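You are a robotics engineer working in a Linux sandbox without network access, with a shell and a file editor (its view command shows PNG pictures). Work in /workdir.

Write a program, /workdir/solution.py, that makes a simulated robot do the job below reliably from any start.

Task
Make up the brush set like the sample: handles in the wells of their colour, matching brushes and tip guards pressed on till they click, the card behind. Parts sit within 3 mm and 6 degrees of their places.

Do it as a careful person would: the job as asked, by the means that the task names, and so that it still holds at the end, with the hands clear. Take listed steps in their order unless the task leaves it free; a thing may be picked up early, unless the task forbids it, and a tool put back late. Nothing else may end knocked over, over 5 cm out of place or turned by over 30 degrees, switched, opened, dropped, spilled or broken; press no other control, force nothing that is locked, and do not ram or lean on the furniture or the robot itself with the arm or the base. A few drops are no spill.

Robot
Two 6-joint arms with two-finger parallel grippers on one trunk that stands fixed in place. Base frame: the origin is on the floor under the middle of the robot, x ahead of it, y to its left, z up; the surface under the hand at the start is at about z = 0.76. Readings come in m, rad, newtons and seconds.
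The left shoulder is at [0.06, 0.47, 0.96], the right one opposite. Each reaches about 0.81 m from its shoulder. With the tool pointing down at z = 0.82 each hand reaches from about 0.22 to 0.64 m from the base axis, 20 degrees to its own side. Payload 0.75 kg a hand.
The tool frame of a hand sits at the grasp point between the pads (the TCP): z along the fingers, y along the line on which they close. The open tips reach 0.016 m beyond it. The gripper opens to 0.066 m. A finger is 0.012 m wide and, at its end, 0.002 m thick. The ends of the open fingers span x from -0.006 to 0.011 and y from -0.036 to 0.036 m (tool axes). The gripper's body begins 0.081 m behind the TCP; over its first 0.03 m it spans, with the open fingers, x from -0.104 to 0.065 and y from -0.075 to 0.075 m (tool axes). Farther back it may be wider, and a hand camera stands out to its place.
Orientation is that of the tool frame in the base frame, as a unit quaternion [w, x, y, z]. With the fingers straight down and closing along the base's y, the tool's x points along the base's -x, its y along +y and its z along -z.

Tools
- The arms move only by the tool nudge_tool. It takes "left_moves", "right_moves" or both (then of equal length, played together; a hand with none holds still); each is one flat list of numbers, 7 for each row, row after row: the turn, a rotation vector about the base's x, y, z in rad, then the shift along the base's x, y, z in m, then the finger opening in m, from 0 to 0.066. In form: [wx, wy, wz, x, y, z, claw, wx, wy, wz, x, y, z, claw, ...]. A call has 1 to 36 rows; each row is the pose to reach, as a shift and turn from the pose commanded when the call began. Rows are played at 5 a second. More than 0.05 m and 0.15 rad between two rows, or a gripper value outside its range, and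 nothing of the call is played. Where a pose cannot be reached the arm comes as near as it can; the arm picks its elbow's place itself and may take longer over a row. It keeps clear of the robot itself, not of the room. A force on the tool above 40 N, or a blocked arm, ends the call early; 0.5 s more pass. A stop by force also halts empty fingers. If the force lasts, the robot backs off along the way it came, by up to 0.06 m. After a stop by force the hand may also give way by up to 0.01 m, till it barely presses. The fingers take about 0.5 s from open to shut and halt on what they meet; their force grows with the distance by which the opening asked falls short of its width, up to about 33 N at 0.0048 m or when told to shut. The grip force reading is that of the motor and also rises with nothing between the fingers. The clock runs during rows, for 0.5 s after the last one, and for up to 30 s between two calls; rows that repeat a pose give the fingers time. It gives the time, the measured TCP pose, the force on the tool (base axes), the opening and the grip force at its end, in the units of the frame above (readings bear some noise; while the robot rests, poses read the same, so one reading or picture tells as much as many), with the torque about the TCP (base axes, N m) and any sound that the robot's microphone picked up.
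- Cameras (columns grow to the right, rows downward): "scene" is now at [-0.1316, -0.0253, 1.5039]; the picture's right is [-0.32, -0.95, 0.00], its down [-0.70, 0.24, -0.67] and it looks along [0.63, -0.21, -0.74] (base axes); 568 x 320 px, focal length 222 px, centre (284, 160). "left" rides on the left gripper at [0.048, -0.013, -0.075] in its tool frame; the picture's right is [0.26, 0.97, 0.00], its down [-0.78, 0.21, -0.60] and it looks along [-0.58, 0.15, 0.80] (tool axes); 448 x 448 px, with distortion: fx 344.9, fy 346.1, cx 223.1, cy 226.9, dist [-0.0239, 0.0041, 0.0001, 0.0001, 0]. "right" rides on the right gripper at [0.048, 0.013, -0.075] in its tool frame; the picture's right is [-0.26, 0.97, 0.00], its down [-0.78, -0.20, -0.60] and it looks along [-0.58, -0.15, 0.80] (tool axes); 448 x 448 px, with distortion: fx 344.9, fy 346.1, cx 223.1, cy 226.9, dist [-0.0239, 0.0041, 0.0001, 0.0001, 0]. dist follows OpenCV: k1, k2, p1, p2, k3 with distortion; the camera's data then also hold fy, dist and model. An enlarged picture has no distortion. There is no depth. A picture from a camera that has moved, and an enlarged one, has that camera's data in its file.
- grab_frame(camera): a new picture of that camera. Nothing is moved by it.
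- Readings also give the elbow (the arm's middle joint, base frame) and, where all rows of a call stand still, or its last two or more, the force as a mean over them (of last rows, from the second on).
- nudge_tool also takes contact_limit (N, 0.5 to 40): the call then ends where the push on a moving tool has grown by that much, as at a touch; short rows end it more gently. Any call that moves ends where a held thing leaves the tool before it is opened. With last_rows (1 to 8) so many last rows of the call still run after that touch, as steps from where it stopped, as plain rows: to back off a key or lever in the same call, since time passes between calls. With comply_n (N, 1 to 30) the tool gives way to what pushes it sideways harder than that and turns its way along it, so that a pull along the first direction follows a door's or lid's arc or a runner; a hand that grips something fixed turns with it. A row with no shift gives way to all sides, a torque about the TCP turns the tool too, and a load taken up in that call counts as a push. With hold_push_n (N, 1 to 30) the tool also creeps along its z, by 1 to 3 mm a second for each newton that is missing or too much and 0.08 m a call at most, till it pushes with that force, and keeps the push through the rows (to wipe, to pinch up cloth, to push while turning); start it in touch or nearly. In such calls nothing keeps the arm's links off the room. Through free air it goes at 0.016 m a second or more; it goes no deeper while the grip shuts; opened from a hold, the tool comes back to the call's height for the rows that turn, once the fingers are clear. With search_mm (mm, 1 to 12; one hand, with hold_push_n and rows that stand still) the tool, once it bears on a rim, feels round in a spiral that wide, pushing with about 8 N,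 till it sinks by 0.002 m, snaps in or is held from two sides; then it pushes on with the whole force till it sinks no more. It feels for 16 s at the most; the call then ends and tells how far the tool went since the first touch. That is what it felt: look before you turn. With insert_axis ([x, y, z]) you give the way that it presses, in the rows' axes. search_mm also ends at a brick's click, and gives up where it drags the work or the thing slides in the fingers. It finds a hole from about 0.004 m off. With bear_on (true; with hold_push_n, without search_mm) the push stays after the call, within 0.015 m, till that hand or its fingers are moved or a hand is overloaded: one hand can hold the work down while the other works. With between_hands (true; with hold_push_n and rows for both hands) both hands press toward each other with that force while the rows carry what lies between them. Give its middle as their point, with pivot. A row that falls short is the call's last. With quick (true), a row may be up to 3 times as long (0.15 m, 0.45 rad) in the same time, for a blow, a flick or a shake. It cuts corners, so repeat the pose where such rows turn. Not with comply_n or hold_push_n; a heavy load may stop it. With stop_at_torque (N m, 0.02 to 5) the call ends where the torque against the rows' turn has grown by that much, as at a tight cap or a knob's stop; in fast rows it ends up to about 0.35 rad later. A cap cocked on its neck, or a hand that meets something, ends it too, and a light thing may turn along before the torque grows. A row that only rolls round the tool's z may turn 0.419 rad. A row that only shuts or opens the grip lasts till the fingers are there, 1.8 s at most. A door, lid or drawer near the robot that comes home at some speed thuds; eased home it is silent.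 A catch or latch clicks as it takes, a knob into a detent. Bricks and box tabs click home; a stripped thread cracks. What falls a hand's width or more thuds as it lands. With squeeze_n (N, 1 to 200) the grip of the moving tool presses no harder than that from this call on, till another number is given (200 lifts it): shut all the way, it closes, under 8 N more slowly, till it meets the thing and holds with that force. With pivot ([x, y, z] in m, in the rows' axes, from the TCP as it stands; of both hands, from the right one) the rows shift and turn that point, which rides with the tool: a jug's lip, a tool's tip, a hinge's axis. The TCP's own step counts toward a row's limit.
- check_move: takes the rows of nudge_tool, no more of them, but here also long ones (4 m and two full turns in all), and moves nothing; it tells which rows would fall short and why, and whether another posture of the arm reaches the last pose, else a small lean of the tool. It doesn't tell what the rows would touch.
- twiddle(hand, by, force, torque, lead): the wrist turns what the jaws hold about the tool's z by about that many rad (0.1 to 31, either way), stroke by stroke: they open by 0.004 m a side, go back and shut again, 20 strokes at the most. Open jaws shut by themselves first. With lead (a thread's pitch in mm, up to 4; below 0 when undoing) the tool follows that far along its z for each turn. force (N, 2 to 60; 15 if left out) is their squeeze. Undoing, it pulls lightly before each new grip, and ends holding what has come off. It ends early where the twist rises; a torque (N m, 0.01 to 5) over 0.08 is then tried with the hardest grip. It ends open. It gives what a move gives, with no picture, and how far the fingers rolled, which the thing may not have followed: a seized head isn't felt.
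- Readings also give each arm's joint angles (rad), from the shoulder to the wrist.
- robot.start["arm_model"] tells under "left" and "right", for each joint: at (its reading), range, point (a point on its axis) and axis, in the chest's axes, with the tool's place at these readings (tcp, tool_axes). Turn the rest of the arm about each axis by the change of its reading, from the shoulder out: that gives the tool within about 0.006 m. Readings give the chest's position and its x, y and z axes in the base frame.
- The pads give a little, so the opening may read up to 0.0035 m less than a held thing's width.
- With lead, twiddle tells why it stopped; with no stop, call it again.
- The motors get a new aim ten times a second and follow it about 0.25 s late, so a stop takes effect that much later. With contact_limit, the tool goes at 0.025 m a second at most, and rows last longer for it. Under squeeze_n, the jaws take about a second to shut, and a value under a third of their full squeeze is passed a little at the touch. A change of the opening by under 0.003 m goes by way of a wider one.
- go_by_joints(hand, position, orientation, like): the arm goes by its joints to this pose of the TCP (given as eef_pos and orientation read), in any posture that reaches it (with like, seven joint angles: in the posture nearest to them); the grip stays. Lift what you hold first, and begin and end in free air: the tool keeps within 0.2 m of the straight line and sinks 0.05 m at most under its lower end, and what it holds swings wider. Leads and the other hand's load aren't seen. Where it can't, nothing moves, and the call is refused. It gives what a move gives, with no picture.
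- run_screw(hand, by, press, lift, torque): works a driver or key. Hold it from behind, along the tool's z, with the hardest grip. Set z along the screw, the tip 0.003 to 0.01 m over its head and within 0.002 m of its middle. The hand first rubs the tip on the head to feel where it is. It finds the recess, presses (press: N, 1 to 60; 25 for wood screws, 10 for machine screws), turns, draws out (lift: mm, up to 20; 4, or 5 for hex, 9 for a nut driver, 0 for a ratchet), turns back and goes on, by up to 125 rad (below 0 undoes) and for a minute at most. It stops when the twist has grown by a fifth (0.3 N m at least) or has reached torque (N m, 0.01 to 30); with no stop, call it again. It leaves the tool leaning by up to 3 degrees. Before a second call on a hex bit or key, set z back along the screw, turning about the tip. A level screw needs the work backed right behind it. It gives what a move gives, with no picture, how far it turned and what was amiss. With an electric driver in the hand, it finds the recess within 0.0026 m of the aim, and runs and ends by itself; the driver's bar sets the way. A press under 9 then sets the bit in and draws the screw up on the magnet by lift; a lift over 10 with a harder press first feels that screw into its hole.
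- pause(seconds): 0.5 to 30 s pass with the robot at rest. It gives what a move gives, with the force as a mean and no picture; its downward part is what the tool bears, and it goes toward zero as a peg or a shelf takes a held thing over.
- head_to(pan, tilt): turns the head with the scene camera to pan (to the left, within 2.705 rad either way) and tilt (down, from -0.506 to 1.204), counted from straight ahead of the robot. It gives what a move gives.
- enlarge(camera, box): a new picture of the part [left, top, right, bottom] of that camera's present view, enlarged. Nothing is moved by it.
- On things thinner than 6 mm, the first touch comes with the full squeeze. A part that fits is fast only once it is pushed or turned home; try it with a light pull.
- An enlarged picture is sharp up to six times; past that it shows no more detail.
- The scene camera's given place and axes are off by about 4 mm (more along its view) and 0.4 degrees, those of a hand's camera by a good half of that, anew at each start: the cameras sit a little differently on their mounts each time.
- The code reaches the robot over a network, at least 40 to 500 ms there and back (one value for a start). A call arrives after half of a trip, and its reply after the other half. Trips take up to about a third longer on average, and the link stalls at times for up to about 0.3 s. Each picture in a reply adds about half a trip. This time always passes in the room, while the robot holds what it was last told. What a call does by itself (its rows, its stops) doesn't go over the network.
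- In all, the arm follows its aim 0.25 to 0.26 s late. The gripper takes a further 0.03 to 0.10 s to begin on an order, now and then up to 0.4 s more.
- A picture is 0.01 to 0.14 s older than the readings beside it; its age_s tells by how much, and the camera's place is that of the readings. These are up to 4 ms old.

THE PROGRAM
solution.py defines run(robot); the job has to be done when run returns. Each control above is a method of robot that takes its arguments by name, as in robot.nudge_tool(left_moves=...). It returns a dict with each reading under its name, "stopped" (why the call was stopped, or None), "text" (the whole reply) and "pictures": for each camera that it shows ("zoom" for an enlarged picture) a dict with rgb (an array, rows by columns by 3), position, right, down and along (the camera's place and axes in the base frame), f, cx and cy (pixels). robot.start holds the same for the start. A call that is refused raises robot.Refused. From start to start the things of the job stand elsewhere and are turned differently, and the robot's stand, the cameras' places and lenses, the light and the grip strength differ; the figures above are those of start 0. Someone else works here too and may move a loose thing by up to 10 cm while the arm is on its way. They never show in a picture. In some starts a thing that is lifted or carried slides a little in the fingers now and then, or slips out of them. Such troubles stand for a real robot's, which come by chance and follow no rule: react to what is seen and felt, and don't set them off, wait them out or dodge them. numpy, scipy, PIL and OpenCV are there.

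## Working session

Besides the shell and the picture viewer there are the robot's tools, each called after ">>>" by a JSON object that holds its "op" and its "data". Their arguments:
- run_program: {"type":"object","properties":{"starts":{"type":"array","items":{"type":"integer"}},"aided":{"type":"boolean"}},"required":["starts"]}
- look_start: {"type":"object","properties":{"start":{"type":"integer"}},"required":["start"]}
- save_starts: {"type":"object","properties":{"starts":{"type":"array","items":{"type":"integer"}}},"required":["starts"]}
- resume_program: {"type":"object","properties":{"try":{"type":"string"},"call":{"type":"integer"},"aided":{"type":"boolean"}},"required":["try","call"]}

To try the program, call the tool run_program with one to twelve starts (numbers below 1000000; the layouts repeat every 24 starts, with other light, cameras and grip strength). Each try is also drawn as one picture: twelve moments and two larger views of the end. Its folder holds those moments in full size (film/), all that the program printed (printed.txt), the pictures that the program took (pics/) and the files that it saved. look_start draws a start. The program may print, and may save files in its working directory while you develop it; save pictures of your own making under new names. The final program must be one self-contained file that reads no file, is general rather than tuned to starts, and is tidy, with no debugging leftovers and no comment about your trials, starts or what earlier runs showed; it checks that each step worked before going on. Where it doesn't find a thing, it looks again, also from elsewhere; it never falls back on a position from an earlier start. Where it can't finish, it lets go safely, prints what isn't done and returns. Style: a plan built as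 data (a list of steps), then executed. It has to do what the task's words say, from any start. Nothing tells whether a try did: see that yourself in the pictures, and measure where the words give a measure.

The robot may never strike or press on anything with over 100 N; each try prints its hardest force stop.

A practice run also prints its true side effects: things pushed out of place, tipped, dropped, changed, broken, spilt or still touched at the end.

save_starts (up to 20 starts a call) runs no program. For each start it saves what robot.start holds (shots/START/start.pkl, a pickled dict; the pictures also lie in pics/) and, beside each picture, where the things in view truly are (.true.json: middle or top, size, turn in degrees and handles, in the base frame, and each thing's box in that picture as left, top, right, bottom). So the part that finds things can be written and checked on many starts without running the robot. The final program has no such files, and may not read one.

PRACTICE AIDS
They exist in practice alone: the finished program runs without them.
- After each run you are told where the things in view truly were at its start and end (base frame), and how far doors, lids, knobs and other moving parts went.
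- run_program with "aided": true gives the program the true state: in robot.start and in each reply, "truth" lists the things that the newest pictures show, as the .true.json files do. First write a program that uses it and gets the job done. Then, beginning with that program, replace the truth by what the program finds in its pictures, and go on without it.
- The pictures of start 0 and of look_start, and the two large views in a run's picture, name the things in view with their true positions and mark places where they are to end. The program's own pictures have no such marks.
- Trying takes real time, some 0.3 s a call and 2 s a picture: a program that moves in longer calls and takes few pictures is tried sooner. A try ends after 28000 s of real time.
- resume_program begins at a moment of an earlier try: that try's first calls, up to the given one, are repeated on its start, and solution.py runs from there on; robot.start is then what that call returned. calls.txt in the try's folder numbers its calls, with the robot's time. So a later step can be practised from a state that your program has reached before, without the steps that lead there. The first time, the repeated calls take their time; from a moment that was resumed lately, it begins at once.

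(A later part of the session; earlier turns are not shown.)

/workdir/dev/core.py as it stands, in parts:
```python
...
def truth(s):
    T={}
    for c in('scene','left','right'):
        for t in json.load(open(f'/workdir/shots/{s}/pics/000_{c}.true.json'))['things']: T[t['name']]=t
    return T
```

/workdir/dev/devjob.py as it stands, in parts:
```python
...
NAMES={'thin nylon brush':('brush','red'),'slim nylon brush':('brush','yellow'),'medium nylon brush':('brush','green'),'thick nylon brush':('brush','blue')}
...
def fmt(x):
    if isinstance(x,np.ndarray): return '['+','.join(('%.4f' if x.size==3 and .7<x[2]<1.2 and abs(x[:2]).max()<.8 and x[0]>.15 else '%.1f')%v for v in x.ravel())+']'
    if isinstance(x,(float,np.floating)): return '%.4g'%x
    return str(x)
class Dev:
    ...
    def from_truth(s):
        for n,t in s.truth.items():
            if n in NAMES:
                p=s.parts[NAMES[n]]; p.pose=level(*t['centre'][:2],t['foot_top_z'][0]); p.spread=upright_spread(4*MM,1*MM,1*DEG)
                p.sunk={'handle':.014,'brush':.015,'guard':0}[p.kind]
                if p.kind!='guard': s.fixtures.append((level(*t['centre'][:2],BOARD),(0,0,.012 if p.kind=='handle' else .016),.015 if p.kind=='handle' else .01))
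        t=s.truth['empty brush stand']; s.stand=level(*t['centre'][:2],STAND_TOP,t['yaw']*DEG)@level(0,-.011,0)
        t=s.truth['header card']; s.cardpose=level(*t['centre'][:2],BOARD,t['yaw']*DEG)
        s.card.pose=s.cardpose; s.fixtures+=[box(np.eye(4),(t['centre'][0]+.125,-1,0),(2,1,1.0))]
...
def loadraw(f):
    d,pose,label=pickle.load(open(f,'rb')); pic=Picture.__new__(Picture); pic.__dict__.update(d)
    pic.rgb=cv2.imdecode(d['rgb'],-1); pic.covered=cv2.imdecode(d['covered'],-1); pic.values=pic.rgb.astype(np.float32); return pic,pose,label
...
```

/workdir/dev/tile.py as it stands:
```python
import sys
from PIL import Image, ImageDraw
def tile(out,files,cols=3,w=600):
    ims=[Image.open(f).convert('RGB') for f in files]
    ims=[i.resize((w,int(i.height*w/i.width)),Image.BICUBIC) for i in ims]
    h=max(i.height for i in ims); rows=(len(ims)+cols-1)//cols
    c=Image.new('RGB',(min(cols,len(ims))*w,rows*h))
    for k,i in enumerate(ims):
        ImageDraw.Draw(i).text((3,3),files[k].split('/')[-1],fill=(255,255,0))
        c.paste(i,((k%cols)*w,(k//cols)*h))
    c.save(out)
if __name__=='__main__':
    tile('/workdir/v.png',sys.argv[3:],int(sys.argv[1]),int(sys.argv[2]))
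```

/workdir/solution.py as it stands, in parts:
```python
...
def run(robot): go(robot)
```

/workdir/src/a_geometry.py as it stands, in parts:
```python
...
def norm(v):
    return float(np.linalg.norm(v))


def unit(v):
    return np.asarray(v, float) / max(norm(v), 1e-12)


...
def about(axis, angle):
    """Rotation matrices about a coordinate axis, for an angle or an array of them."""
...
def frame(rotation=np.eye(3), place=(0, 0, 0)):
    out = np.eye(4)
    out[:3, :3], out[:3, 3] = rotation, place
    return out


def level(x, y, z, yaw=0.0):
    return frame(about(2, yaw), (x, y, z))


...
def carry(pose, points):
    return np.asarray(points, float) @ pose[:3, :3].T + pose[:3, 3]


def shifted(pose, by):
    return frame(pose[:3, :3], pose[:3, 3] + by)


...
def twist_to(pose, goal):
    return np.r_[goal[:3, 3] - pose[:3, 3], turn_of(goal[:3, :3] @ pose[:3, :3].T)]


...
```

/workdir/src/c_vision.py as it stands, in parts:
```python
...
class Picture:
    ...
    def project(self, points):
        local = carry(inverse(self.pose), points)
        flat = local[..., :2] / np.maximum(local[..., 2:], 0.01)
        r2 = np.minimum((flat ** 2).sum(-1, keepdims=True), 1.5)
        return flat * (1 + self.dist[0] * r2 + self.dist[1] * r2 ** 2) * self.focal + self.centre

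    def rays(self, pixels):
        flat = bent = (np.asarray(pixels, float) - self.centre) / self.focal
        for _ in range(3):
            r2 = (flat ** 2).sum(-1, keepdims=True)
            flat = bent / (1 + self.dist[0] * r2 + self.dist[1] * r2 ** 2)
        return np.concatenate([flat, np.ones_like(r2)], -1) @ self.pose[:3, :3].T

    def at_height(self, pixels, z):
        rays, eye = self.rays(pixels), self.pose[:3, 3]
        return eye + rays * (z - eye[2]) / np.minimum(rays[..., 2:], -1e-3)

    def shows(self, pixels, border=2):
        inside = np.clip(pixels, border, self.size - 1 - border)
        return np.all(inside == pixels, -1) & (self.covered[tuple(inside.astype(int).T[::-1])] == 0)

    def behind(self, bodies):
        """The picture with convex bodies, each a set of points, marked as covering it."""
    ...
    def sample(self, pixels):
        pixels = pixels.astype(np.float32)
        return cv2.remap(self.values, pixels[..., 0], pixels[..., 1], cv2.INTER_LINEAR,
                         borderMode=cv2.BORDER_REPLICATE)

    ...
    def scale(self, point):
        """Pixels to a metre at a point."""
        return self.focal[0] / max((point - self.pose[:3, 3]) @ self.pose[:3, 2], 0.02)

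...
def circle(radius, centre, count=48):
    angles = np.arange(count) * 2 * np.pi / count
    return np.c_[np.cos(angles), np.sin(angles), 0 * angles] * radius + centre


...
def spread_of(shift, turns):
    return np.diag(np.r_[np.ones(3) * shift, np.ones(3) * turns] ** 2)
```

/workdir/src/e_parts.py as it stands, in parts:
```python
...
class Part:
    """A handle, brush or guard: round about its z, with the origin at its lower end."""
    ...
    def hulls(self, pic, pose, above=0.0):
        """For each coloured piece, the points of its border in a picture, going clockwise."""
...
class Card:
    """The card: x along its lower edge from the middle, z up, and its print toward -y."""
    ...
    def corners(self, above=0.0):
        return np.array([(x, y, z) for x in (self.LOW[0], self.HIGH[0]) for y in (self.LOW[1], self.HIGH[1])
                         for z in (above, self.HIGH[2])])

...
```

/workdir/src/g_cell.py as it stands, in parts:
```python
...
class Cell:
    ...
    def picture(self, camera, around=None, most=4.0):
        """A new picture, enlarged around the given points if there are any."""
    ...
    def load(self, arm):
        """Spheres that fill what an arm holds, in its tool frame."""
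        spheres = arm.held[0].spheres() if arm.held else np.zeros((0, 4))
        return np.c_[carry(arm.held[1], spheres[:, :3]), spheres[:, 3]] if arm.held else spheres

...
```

View /workdir/v2.png

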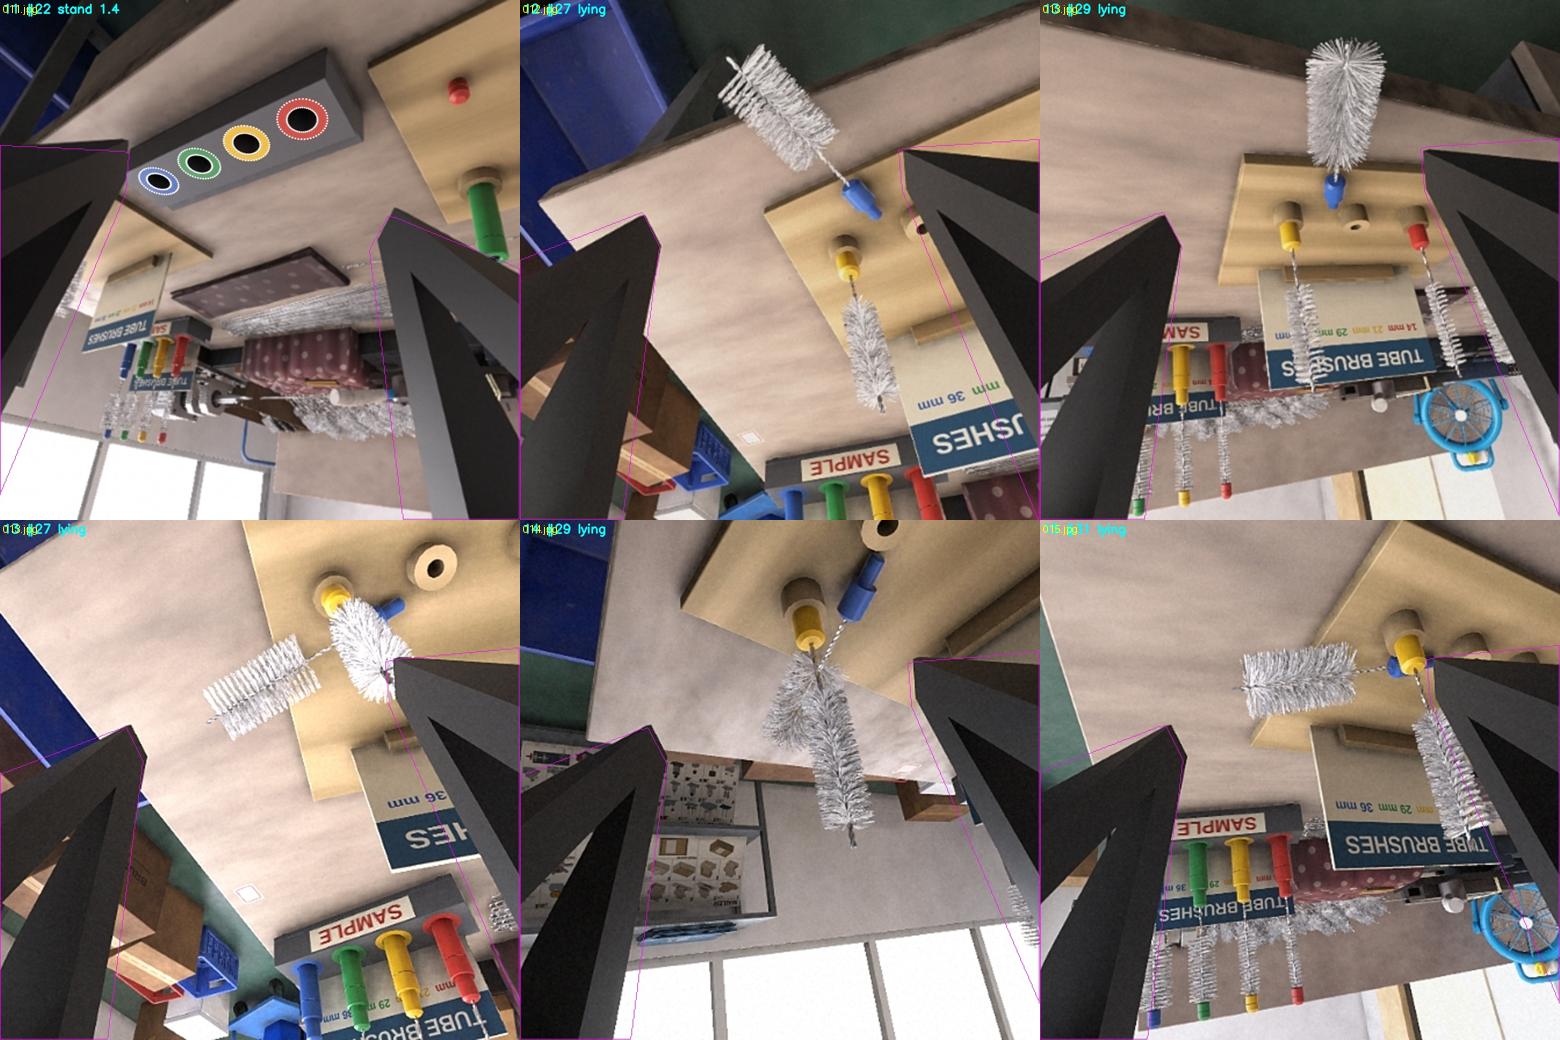

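View /workdir/v.png

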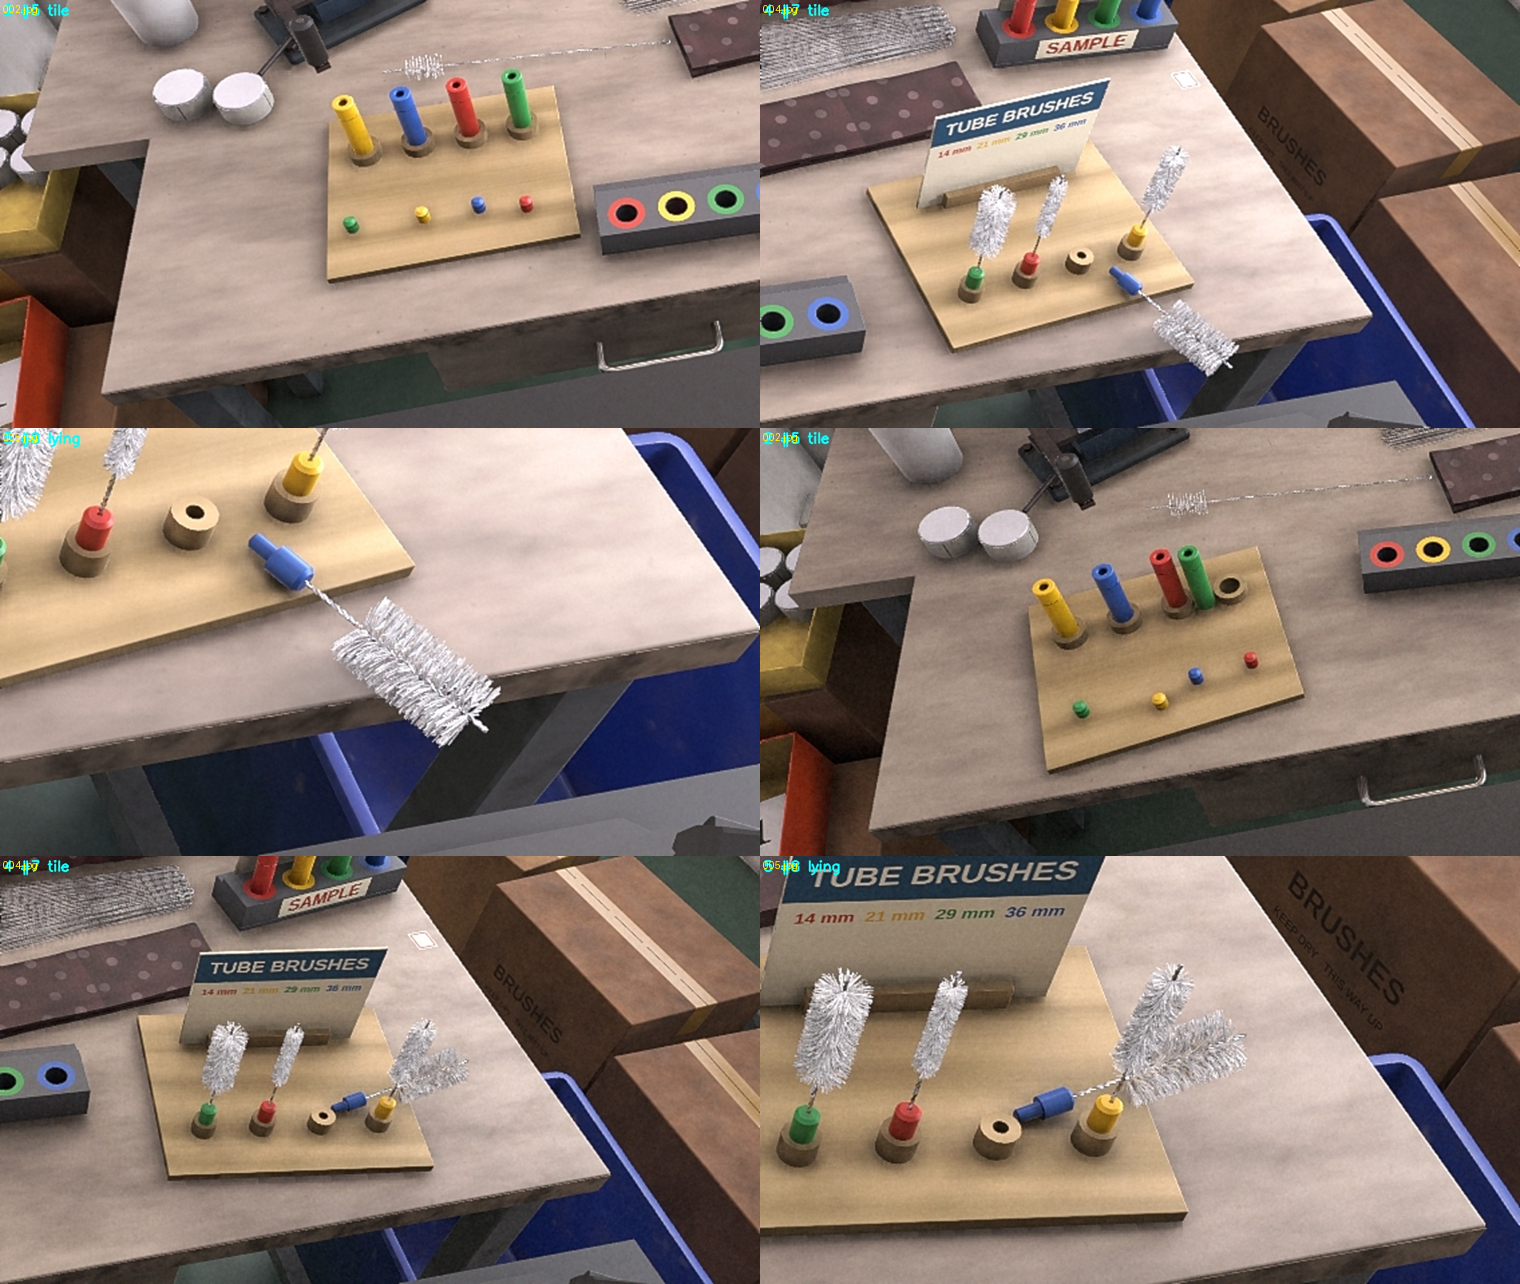

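```bash
cd /workdir; cat > src/h_find.py <<'EOF'
# ---------------------------------------------------------------- finding things

BENCH_LOW, BENCH_HIGH = np.array([0.22, -0.7]), np.array([0.58, 0.4])      # where the hands can work
SOCKET = {"handle": (0.014, 0.015), "brush": (0.015, 0.01)}                 # depth, outer radius


def on_bench(point, margin=0.0):
    return bool(np.all((point[:2] > BENCH_LOW - margin) & (point[:2] < BENCH_HIGH + margin)))


def upright(pose):
    return pose[2, 2] > 0.9


def grid(low, high, step, z):
    xs, ys = (np.arange(a, b, step) for a, b in zip(low, high))
    return np.stack(np.meshgrid(xs, ys, [z], indexing="ij"), -1)[:, :, 0]


def colour_share(pic, colour, points):
    """The share of some points, along the last axis but one, that show a colour."""
    pixels = np.round(pic.project(points)).astype(int)
    inside = np.clip(pixels, 0, pic.size - 1)
    return (pic.mask(colour)[inside[..., 1], inside[..., 0]] & np.all(inside == pixels, -1)).mean(-1)


def find_stand(pic, low, high, filled):
    """The pose within an area at which rings, and handles in the filled wells, show best, or None."""
    step, places, votes = 3 * MM, grid(low - 0.075, high + 0.075, 3 * MM, STAND_TOP), {}
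    for colour in COLOURS:
        marks = circle(0.014, (0, 0, 0), 12)
        if colour in filled:
            marks = np.vstack([marks, np.linspace(UP * 0.005, UP * 0.05, 12)])
        vote = colour_share(pic, colour, places[:, :, None] + marks)
        vote -= colour_share(pic, colour, places[:, :, None] + circle(0.023, (0, 0, 0), 12))
        votes[colour] = cv2.GaussianBlur(vote, (0, 0), 0.7)
    edge, best = int(0.075 / step), (1.0, None)
    for yaw in np.arange(0, 360, 2) * DEG:
        total = sum(np.roll(votes[colour], -np.round(about(2, yaw) @ WELLS[colour] / step)[:2].astype(int), (0, 1))
                    for colour in COLOURS)[edge:-edge, edge:-edge]
        if total.max() > best[0]:
            best = total.max(), level(*places[edge:-edge, edge:-edge].reshape(-1, 3)[total.argmax()], yaw)
    return best[1]


class Patch:
    """A patch of one colour in a picture."""

    def __init__(self, pic, outline):
        self.pic, margin = pic, int(np.ptp(outline, axis=0).max())
        self.corner = np.maximum(outline.min(0) - margin, 0)
        far = outline.max(0) + margin
        self.free = pic.covered[self.corner[1]:far[1], self.corner[0]:far[0]] == 0
        self.shape = cv2.fillPoly(np.zeros(self.free.shape, np.uint8), [outline - self.corner], 1)
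        self.middle = np.argwhere(self.shape).mean(0)[::-1] + self.corner

    def match(self, pose, silhouette):
        """Slides a pose, on the level, till its silhouette lies on the patch. Gives the overlap and the pose."""
        centre = np.vstack([points for points, _ in silhouette(pose)]).mean(0)
        aim = self.middle
        for _ in range(2):
            there = carry(pose, centre)
            pose = shifted(pose, self.pic.at_height(aim, there[2]) - there)
            drawn = np.zeros_like(self.shape)
            for _, pixels in silhouette(pose):
                cv2.fillConvexPoly(drawn, np.int32((pixels - self.corner) * 16), 1, shift=4)
            drawn *= self.free
            if not drawn.any():
                return 0.0, pose
            aim = aim + self.middle - np.argwhere(drawn).mean(0)[::-1] - self.corner
        return (drawn & self.shape).sum() / (drawn | self.shape).sum(), pose


def patches(pic, colour, least, most):
    """The patches of a colour on the bench whose area lies between two sizes in square mm."""
    mask = cv2.morphologyEx(np.uint8(pic.mask(colour) & (pic.covered == 0)), cv2.MORPH_CLOSE, np.ones((3, 3)))
    for contour in cv2.findContours(mask, cv2.RETR_EXTERNAL, cv2.CHAIN_APPROX_NONE)[0]:
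        outline = contour[:, 0]
        place = pic.at_height(outline.mean(0), BOARD + (0.1 if colour is None else 0.02))
        if (least < cv2.contourArea(contour) / (pic.scale(place) * MM) ** 2 < most and on_bench(place, 0.03)
                and outline.min() > 0 and np.all(outline.max(0) < pic.size - 1)):
            yield Patch(pic, outline)


def bristly(pic, part, pose):
    """How much of the place where a brush has its bristles is grey and rough, from 0 to 1."""
    radius = 0.5 * BRISTLE_RADIUS[part.colour] * MM
    points = carry(pose, np.vstack([circle(radius, (0, 0, z), 6) for z in np.linspace(0.063, 0.124, 12)]))
    steps = np.stack(np.meshgrid(*[np.arange(-2, 3)] * 2), -1).reshape(-1, 2)
    rgb = pic.sample(pic.project(points)[:, None] + steps * max(1, MM * pic.scale(points[0])))
    light, mean = rgb.mean(-1), rgb.mean(1)
    rough = light.std(1) / (light.mean(1) + 10) > 0.035
    return float((rough & (np.ptp(mean, axis=1) < 0.25 * mean.max(1))).mean())


def lying(part, yaw):
    """A part that lies on the board with its top toward yaw; bristles prop a brush up."""
    pitch = (BRISTLE_RADIUS[part.colour] - 4) / 2 * DEG if part.kind == "brush" else 0.0
    return frame(about(2, yaw) @ about(1, np.pi / 2 - pitch), (0, 0, BOARD + part.radius - 0.015 * pitch))


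def explain(patch, part):
    """The way that a part would best rest to show as a patch: (score, pose, what a socket hides)."""
    def rated(pose, sunk, bonus):
        overlap, pose = patch.match(pose, lambda at: part.hulls(patch.pic, at, sunk))
        if part.kind == "brush":
            overlap += min(bristly(patch.pic, part, pose), 0.8) - 0.7
        return overlap + bonus - (not on_bench(pose[:3, 3])), pose, sunk

    depths = {"handle": (SOCKET["handle"][0], 0.0), "brush": (SOCKET["brush"][0],), "guard": (0.0,)}[part.kind]
    found = [rated(level(0, 0, BOARD), sunk, 0.06) for sunk in depths]
    best = 0.0
    for turns in (np.arange(0, 360, 15), (-5, 0, 5), (-2, 0, 2)):
        best, down = max(((yaw, rated(lying(part, yaw), 0.0, 0.0)) for yaw in best + np.array(turns) * DEG),
                         key=lambda tried: tried[1][0])
    return max(found + [down], key=lambda way: way[0])


def seen_spread(pic, part, pose):
    """How unsure a pose is that comes from a patch: it may rest on the table as well as on a board."""
    ray = unit(pose[:3, 3] - pic.pose[:3, 3])
    spread = spread_of(2 * MM, (0.7 if upright(pose) else 7) * DEG)
    spread[:3, :3] += np.outer(ray, ray) * (7 * MM) ** 2
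    lever = np.eye(6)
    lever[:3, 3:] = np.cross(np.eye(3), pose[:3, 2] * part.drums[0][1] / 2)
    return lever @ spread @ lever.T


def find_card(pic, card):
    """The pose of the nearest card that stands on a board with its band showing, or None."""
    band, found = card.corners(card.BAND), []

    def silhouette(pose):
        pixels = pic.project(carry(pose, band)).astype(np.float32)
        return [(band, cv2.convexHull(pixels)[:, 0])]

    for patch in patches(pic, None, 1200, 8000):
        facing = np.arctan2(*pic.rays(patch.middle)[1::-1]) - np.pi / 2
        overlap, pose = max((patch.match(level(0, 0, BOARD, facing + yaw * DEG), silhouette)
                             for yaw in range(-70, 71, 2)), key=lambda tried: tried[0])
        if overlap > 0.5 and on_bench(pose[:3, 3]):
            found.append(pose)
    return min(found, key=lambda pose: pose[0, 3], default=None)


def bare_spots(pic, low, high):
    """Places within an area round which a picture shows nothing but a plain surface."""
    places = grid(low - 0.022, high + 0.022, 2 * MM, BOARD)
    pixels = pic.project(places)
    view = cv2.GaussianBlur(np.log(pic.sample(pixels) + 12), (0, 0), 1.0)
    slope = np.sqrt(sum((cv2.Sobel(view, cv2.CV_32F, *order) / 8) ** 2 for order in ((1, 0), (0, 1))).sum(-1))
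    light = view.mean(-1)
    odd = (slope > 0.05) | (light < np.percentile(light, 70) - 0.45) | ~pic.shows(pixels.reshape(-1, 2)).reshape(light.shape)
    room = cv2.distanceTransform(np.pad(np.uint8(~odd), 1), cv2.DIST_L2, 5)[1:-1, 1:-1] * 2 * MM
    return places[room > 0.02], room[room > 0.02]


EOF
cat > dev/t19.py <<'EOF'
from ex3 import *
runs=sys.argv[1:] or ['012_start0','012_start3','012_start5','012_start7','016_start4','016_start11','016_start13','016_start17']
for r in runs:
    T=pickle.load(open(f'/workdir/runs/{r}/truth.pkl','rb')); P=[loadraw(f'/workdir/runs/{r}/raw/00{i}.pkl')[0] for i in(2,3,4)]
    t0=time.time(); st=find_stand(P[1],np.array([.3,-.3]),np.array([.54,0.05]),[]); t=T['empty brush stand']; ts=level(*t['centre'][:2],STAND_TOP,t['yaw']*DEG)@level(0,-.011,0)
    print(r,'stand',fmt(twist_to(ts,st)/UNITS),'%.1fs'%(time.time()-t0),end=' ')
    c=find_card(P[2],Card()); t=T['header card']; print('card',c is not None and fmt(twist_to(level(*t['centre'][:2],BOARD,t['yaw']*DEG),c)/UNITS))
    P=[p.behind([carry(st,circle(.021,WELLS[c],12)) for c in COLOURS]) for p in P]
    for c in COLOURS:
        pa=[p for pic in P for p in patches(pic,c,40,2600)]; print('  ',c,len(pa),end=': ')
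        for kind in OUTLINES:
            part=Part(kind,c); res=sorted([explain(p,part) for p in pa],key=lambda w:-w[0]); n=[k for k,v in NAMES.items() if v==(kind,c)][0]
            def d(w): return norm((carry(w[1],UP*{'handle':.04,'brush':.067,'guard':.008}[kind])-T[n]['centre'])[:2])/MM if n in T else -1
            print(kind,' '.join('%.2f%s/%.0f'%(w[0],'' if upright(w[1]) else 'L',d(w)) for w in res[:3]),end=' | ')
        print()
    print('   %.1fs'%(time.time()-t0),len(bare_spots(P[0],np.array([.32,-.08]),np.array([.46,.12]))[0]))
EOF
cd dev; python3 t19.py
```

```text
012_start0 stand [-0.6,-8.0,0.0,0.0,0.0,1.0] 0.3s card [-2.6,-6.3,0.0,0.0,0.0,2.0]
   red 6: handle 0.97/8 0.96/8 0.24/498 | brush 0.92/8 0.92/8 -0.10/451 | guard 0.96/477 0.96/477 0.82/8 | 
   yellow 5: handle 0.97/10 0.24/704 0.23/704 | brush 0.89/7 0.85/7 -0.04/662 | guard 0.99/692 0.96/692 0.89/8 | 
   green 5: handle 0.81/9 0.80/9 0.22/398 | brush 0.72/8 0.72/8 -0.25/540 | guard 0.86/569 0.85/569 0.61/9 | 
   blue 10: handle 0.80/8 0.80/8 0.20/602 | brush 0.65/8 0.61/9 0.38L/177 | guard 0.74/572 0.71/573 0.55/8 | 
   2.8s 2031
012_start3 stand [-2.5,0.1,0.0,0.0,0.0,-2.0] 0.4s card [-4.5,1.8,0.0,0.0,0.0,3.1]
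   red 6: handle 0.95/7 0.94/7 0.24/456 | brush 0.94/1 0.90/2 0.27L/492 | guard 0.95/412 0.92/412 0.76/5 | 
   yellow 5: handle 0.93/10 0.23/659 0.23/658 | brush 0.88/2 0.85/2 0.30L/728 | guard 0.98/616 0.93/616 0.79/5 | 
   green 5: handle 0.88/5 0.88/5 0.24/358 | brush 0.83/1 0.81/1 0.19L/411 | guard 0.98/523 0.95/523 0.75/6 | 
   blue 5: handle 0.88/7 0.22/557 0.21/557 | brush 0.78/1 0.77/1 -0.01L/567 | guard 0.90/499 0.87/499 0.70/4 | 
   2.2s 566
012_start5 stand [-5.1,1.2,0.0,0.0,0.0,0.0] 0.3s card [-6.1,0.4,0.0,0.0,0.0,1.3]
   red 8: handle 0.98/7 0.98/7 0.25/428 | brush 0.97/4 0.93/4 -0.03L/316 | guard 0.93/374 0.91/374 0.86/4 | 
   yellow 5: handle 0.99/8 0.25/633 0.24/634 | brush 0.99/3 0.93/3 0.05L/596 | guard 0.94/5 0.92/592 0.92/5 | 
   green 6: handle 0.89/5 0.88/4 0.24/328 | brush 0.88/4 0.85/4 -0.06L/501 | guard 0.96/484 0.93/485 0.74/5 | 
   blue 6: handle 0.89/5 0.86/4 0.22/531 | brush 0.82/4 0.80/4 0.18L/558 | guard 0.93/483 0.91/483 0.68/5 | 
   2.2s 613
012_start7 stand [3.8,5.0,0.0,0.0,0.0,-1.0] 0.3s card [4.9,3.5,0.0,0.0,0.0,4.1]
   red 6: handle 0.97/5 0.97/5 0.25/481 | brush 0.99/6 0.97/6 0.35L/390 | guard 0.92/444 0.86/444 0.82/4 | 
   yellow 5: handle 0.97/5 0.29L/724 0.24/692 | brush 0.96/8 0.60L/70 -0.08/651 | guard 0.94/661 0.92/662 0.86/4 | 
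   green 5: handle 0.87/4 0.85/4 0.22/376 | brush 0.78/6 0.76/6 -0.21/551 | guard 0.91/558 0.90/558 0.66/4 | 
   blue 14: handle 0.85/4 0.82/4 0.22/587 | brush 0.81/7 0.74/7 0.36L/224 | guard 0.94/553 0.87/553 0.60/3 | 
   3.0s 418
016_start4 stand [10.2,-1.4,0.0,0.0,0.0,-1.0] 0.3s card [7.8,-1.6,0.0,0.0,0.0,2.2]
   red 6: handle 0.97/12 0.95/12 0.25/450 | brush 0.93/10 0.92/10 0.47L/335 | guard 0.98/388 0.90/388 0.82/12 | 
   yellow 5: handle 0.96/11 0.23/655 0.22/655 | brush 0.86/9 0.84/9 0.23L/673 | guard 0.94/586 0.93/587 0.80/12 | 
   green 6: handle 0.89/13 0.87/13 0.23/352 | brush 0.82/10 0.80/10 -0.08L/475 | guard 0.95/494 0.94/494 0.71/13 | 
   blue 8: handle 0.87/14 0.87/15 0.22/552 | brush 0.79/10 0.71/10 0.22L/604 | guard 0.92/498 0.84/498 0.64/13 | 
   2.5s 1352
016_start11 stand [-2.6,3.2,0.0,0.0,0.0,-1.0] 0.3s card [-7.0,8.1,0.0,0.0,0.0,3.0]
   red 6: handle 0.93/3 0.91/3 0.24/514 | brush 0.90/8 0.85/8 0.41L/563 | guard 0.94/456 0.94/455 0.70/2 | 
   yellow 5: handle 0.93/3 0.24/717 0.23/717 | brush 0.89/9 0.88/9 0.39L/803 | guard 0.99/672 0.95/672 0.81/2 | 
   green 5: handle 0.92/3 0.92/3 0.24/414 | brush 0.92/7 0.92/7 0.33L/481 | guard 0.94/563 0.92/563 0.76/2 | 
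   blue 6: handle 0.90/1 0.22/615 0.22/615 | brush 0.83/8 0.79/8 0.30L/181 | guard 0.93/564 0.93/564 0.71/1 | 
   3.0s 434
016_start13 stand [7.0,2.8,0.0,0.0,0.0,-1.0] 0.4s card [2.7,3.3,0.0,0.0,0.0,2.2]
   red 6: handle 0.96/7 0.95/8 0.24/481 | brush 0.91/6 0.91/6 0.40L/554 | guard 0.95/434 0.91/433 0.77/8 | 
   yellow 5: handle 0.94/6 0.22/682 0.21/682 | brush 0.81/6 0.80/6 0.11L/697 | guard 0.92/643 0.92/643 0.74/8 | 
   green 5: handle 0.89/8 0.87/8 0.23/385 | brush 0.82/6 0.80/6 0.04/544 | guard 0.94/547 0.93/547 0.66/10 | 
   blue 6: handle 0.89/9 0.88/9 0.23/613 | brush 0.79L/13 0.78L/15 0.21L/700 | guard 0.69/9 0.62L/560 0.61L/560 | 
   2.9s 1075
016_start17 stand [-3.0,4.4,0.0,0.0,0.0,1.0] 0.3s card [-8.0,9.3,0.0,0.0,0.0,3.2]
   red 6: handle 0.91/6 0.88/6 0.24/528 | brush 0.92/7 0.89/7 0.15L/564 | guard 0.95/473 0.93/473 0.77/3 | 
   yellow 5: handle 0.95/7 0.22/733 0.21/164 | brush 0.81/9 0.77/10 0.36L/803 | guard 0.93/668 0.88/666 0.82/4 | 
   green 5: handle 0.86/9 0.85/4 0.22/451 | brush 0.82/7 0.78/7 0.19L/488 | guard 0.95/581 0.91/581 0.75/4 | 
   blue 10: handle 0.84/4 0.25/655 0.24/655 | brush 0.78L/7 0.77L/9 0.55/215 | guard 0.68/3 0.64L/606 0.64L/606 | 
   2.3s 1650
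```

```bash
cd /workdir; python3 - <<'EOF'
import glob,pickle,subprocess,collections,numpy as np
S=collections.defaultdict(list); F=[]
for f in sorted(glob.glob('runs/01[235]_*/raw/*.pkl')):
    l=pickle.load(open(f,'rb'))[2].split()
    if len(l)==3 and l[0] in('red','yellow','green','blue'): S[l[1]].append(float(l[2]))
for k,v in S.items(): print(k,len(v),np.percentile(v,[0,5,20,50]))
subprocess.run('python3 dev/tile.py 4 400 runs/015_start5/fits/00[123].jpg runs/015_start5/fits/008.jpg '+' '.join(sorted(glob.glob('runs/012_start3/fits/*.jpg'))[12:16]),shell=True)
EOF
```

```text
handle 156 [0.     0.6375 0.82   0.92  ]
brush 59 [0.    0.499 0.62  0.89 ]
guard 58 [0.54   0.6585 0.768  0.95  ]
```

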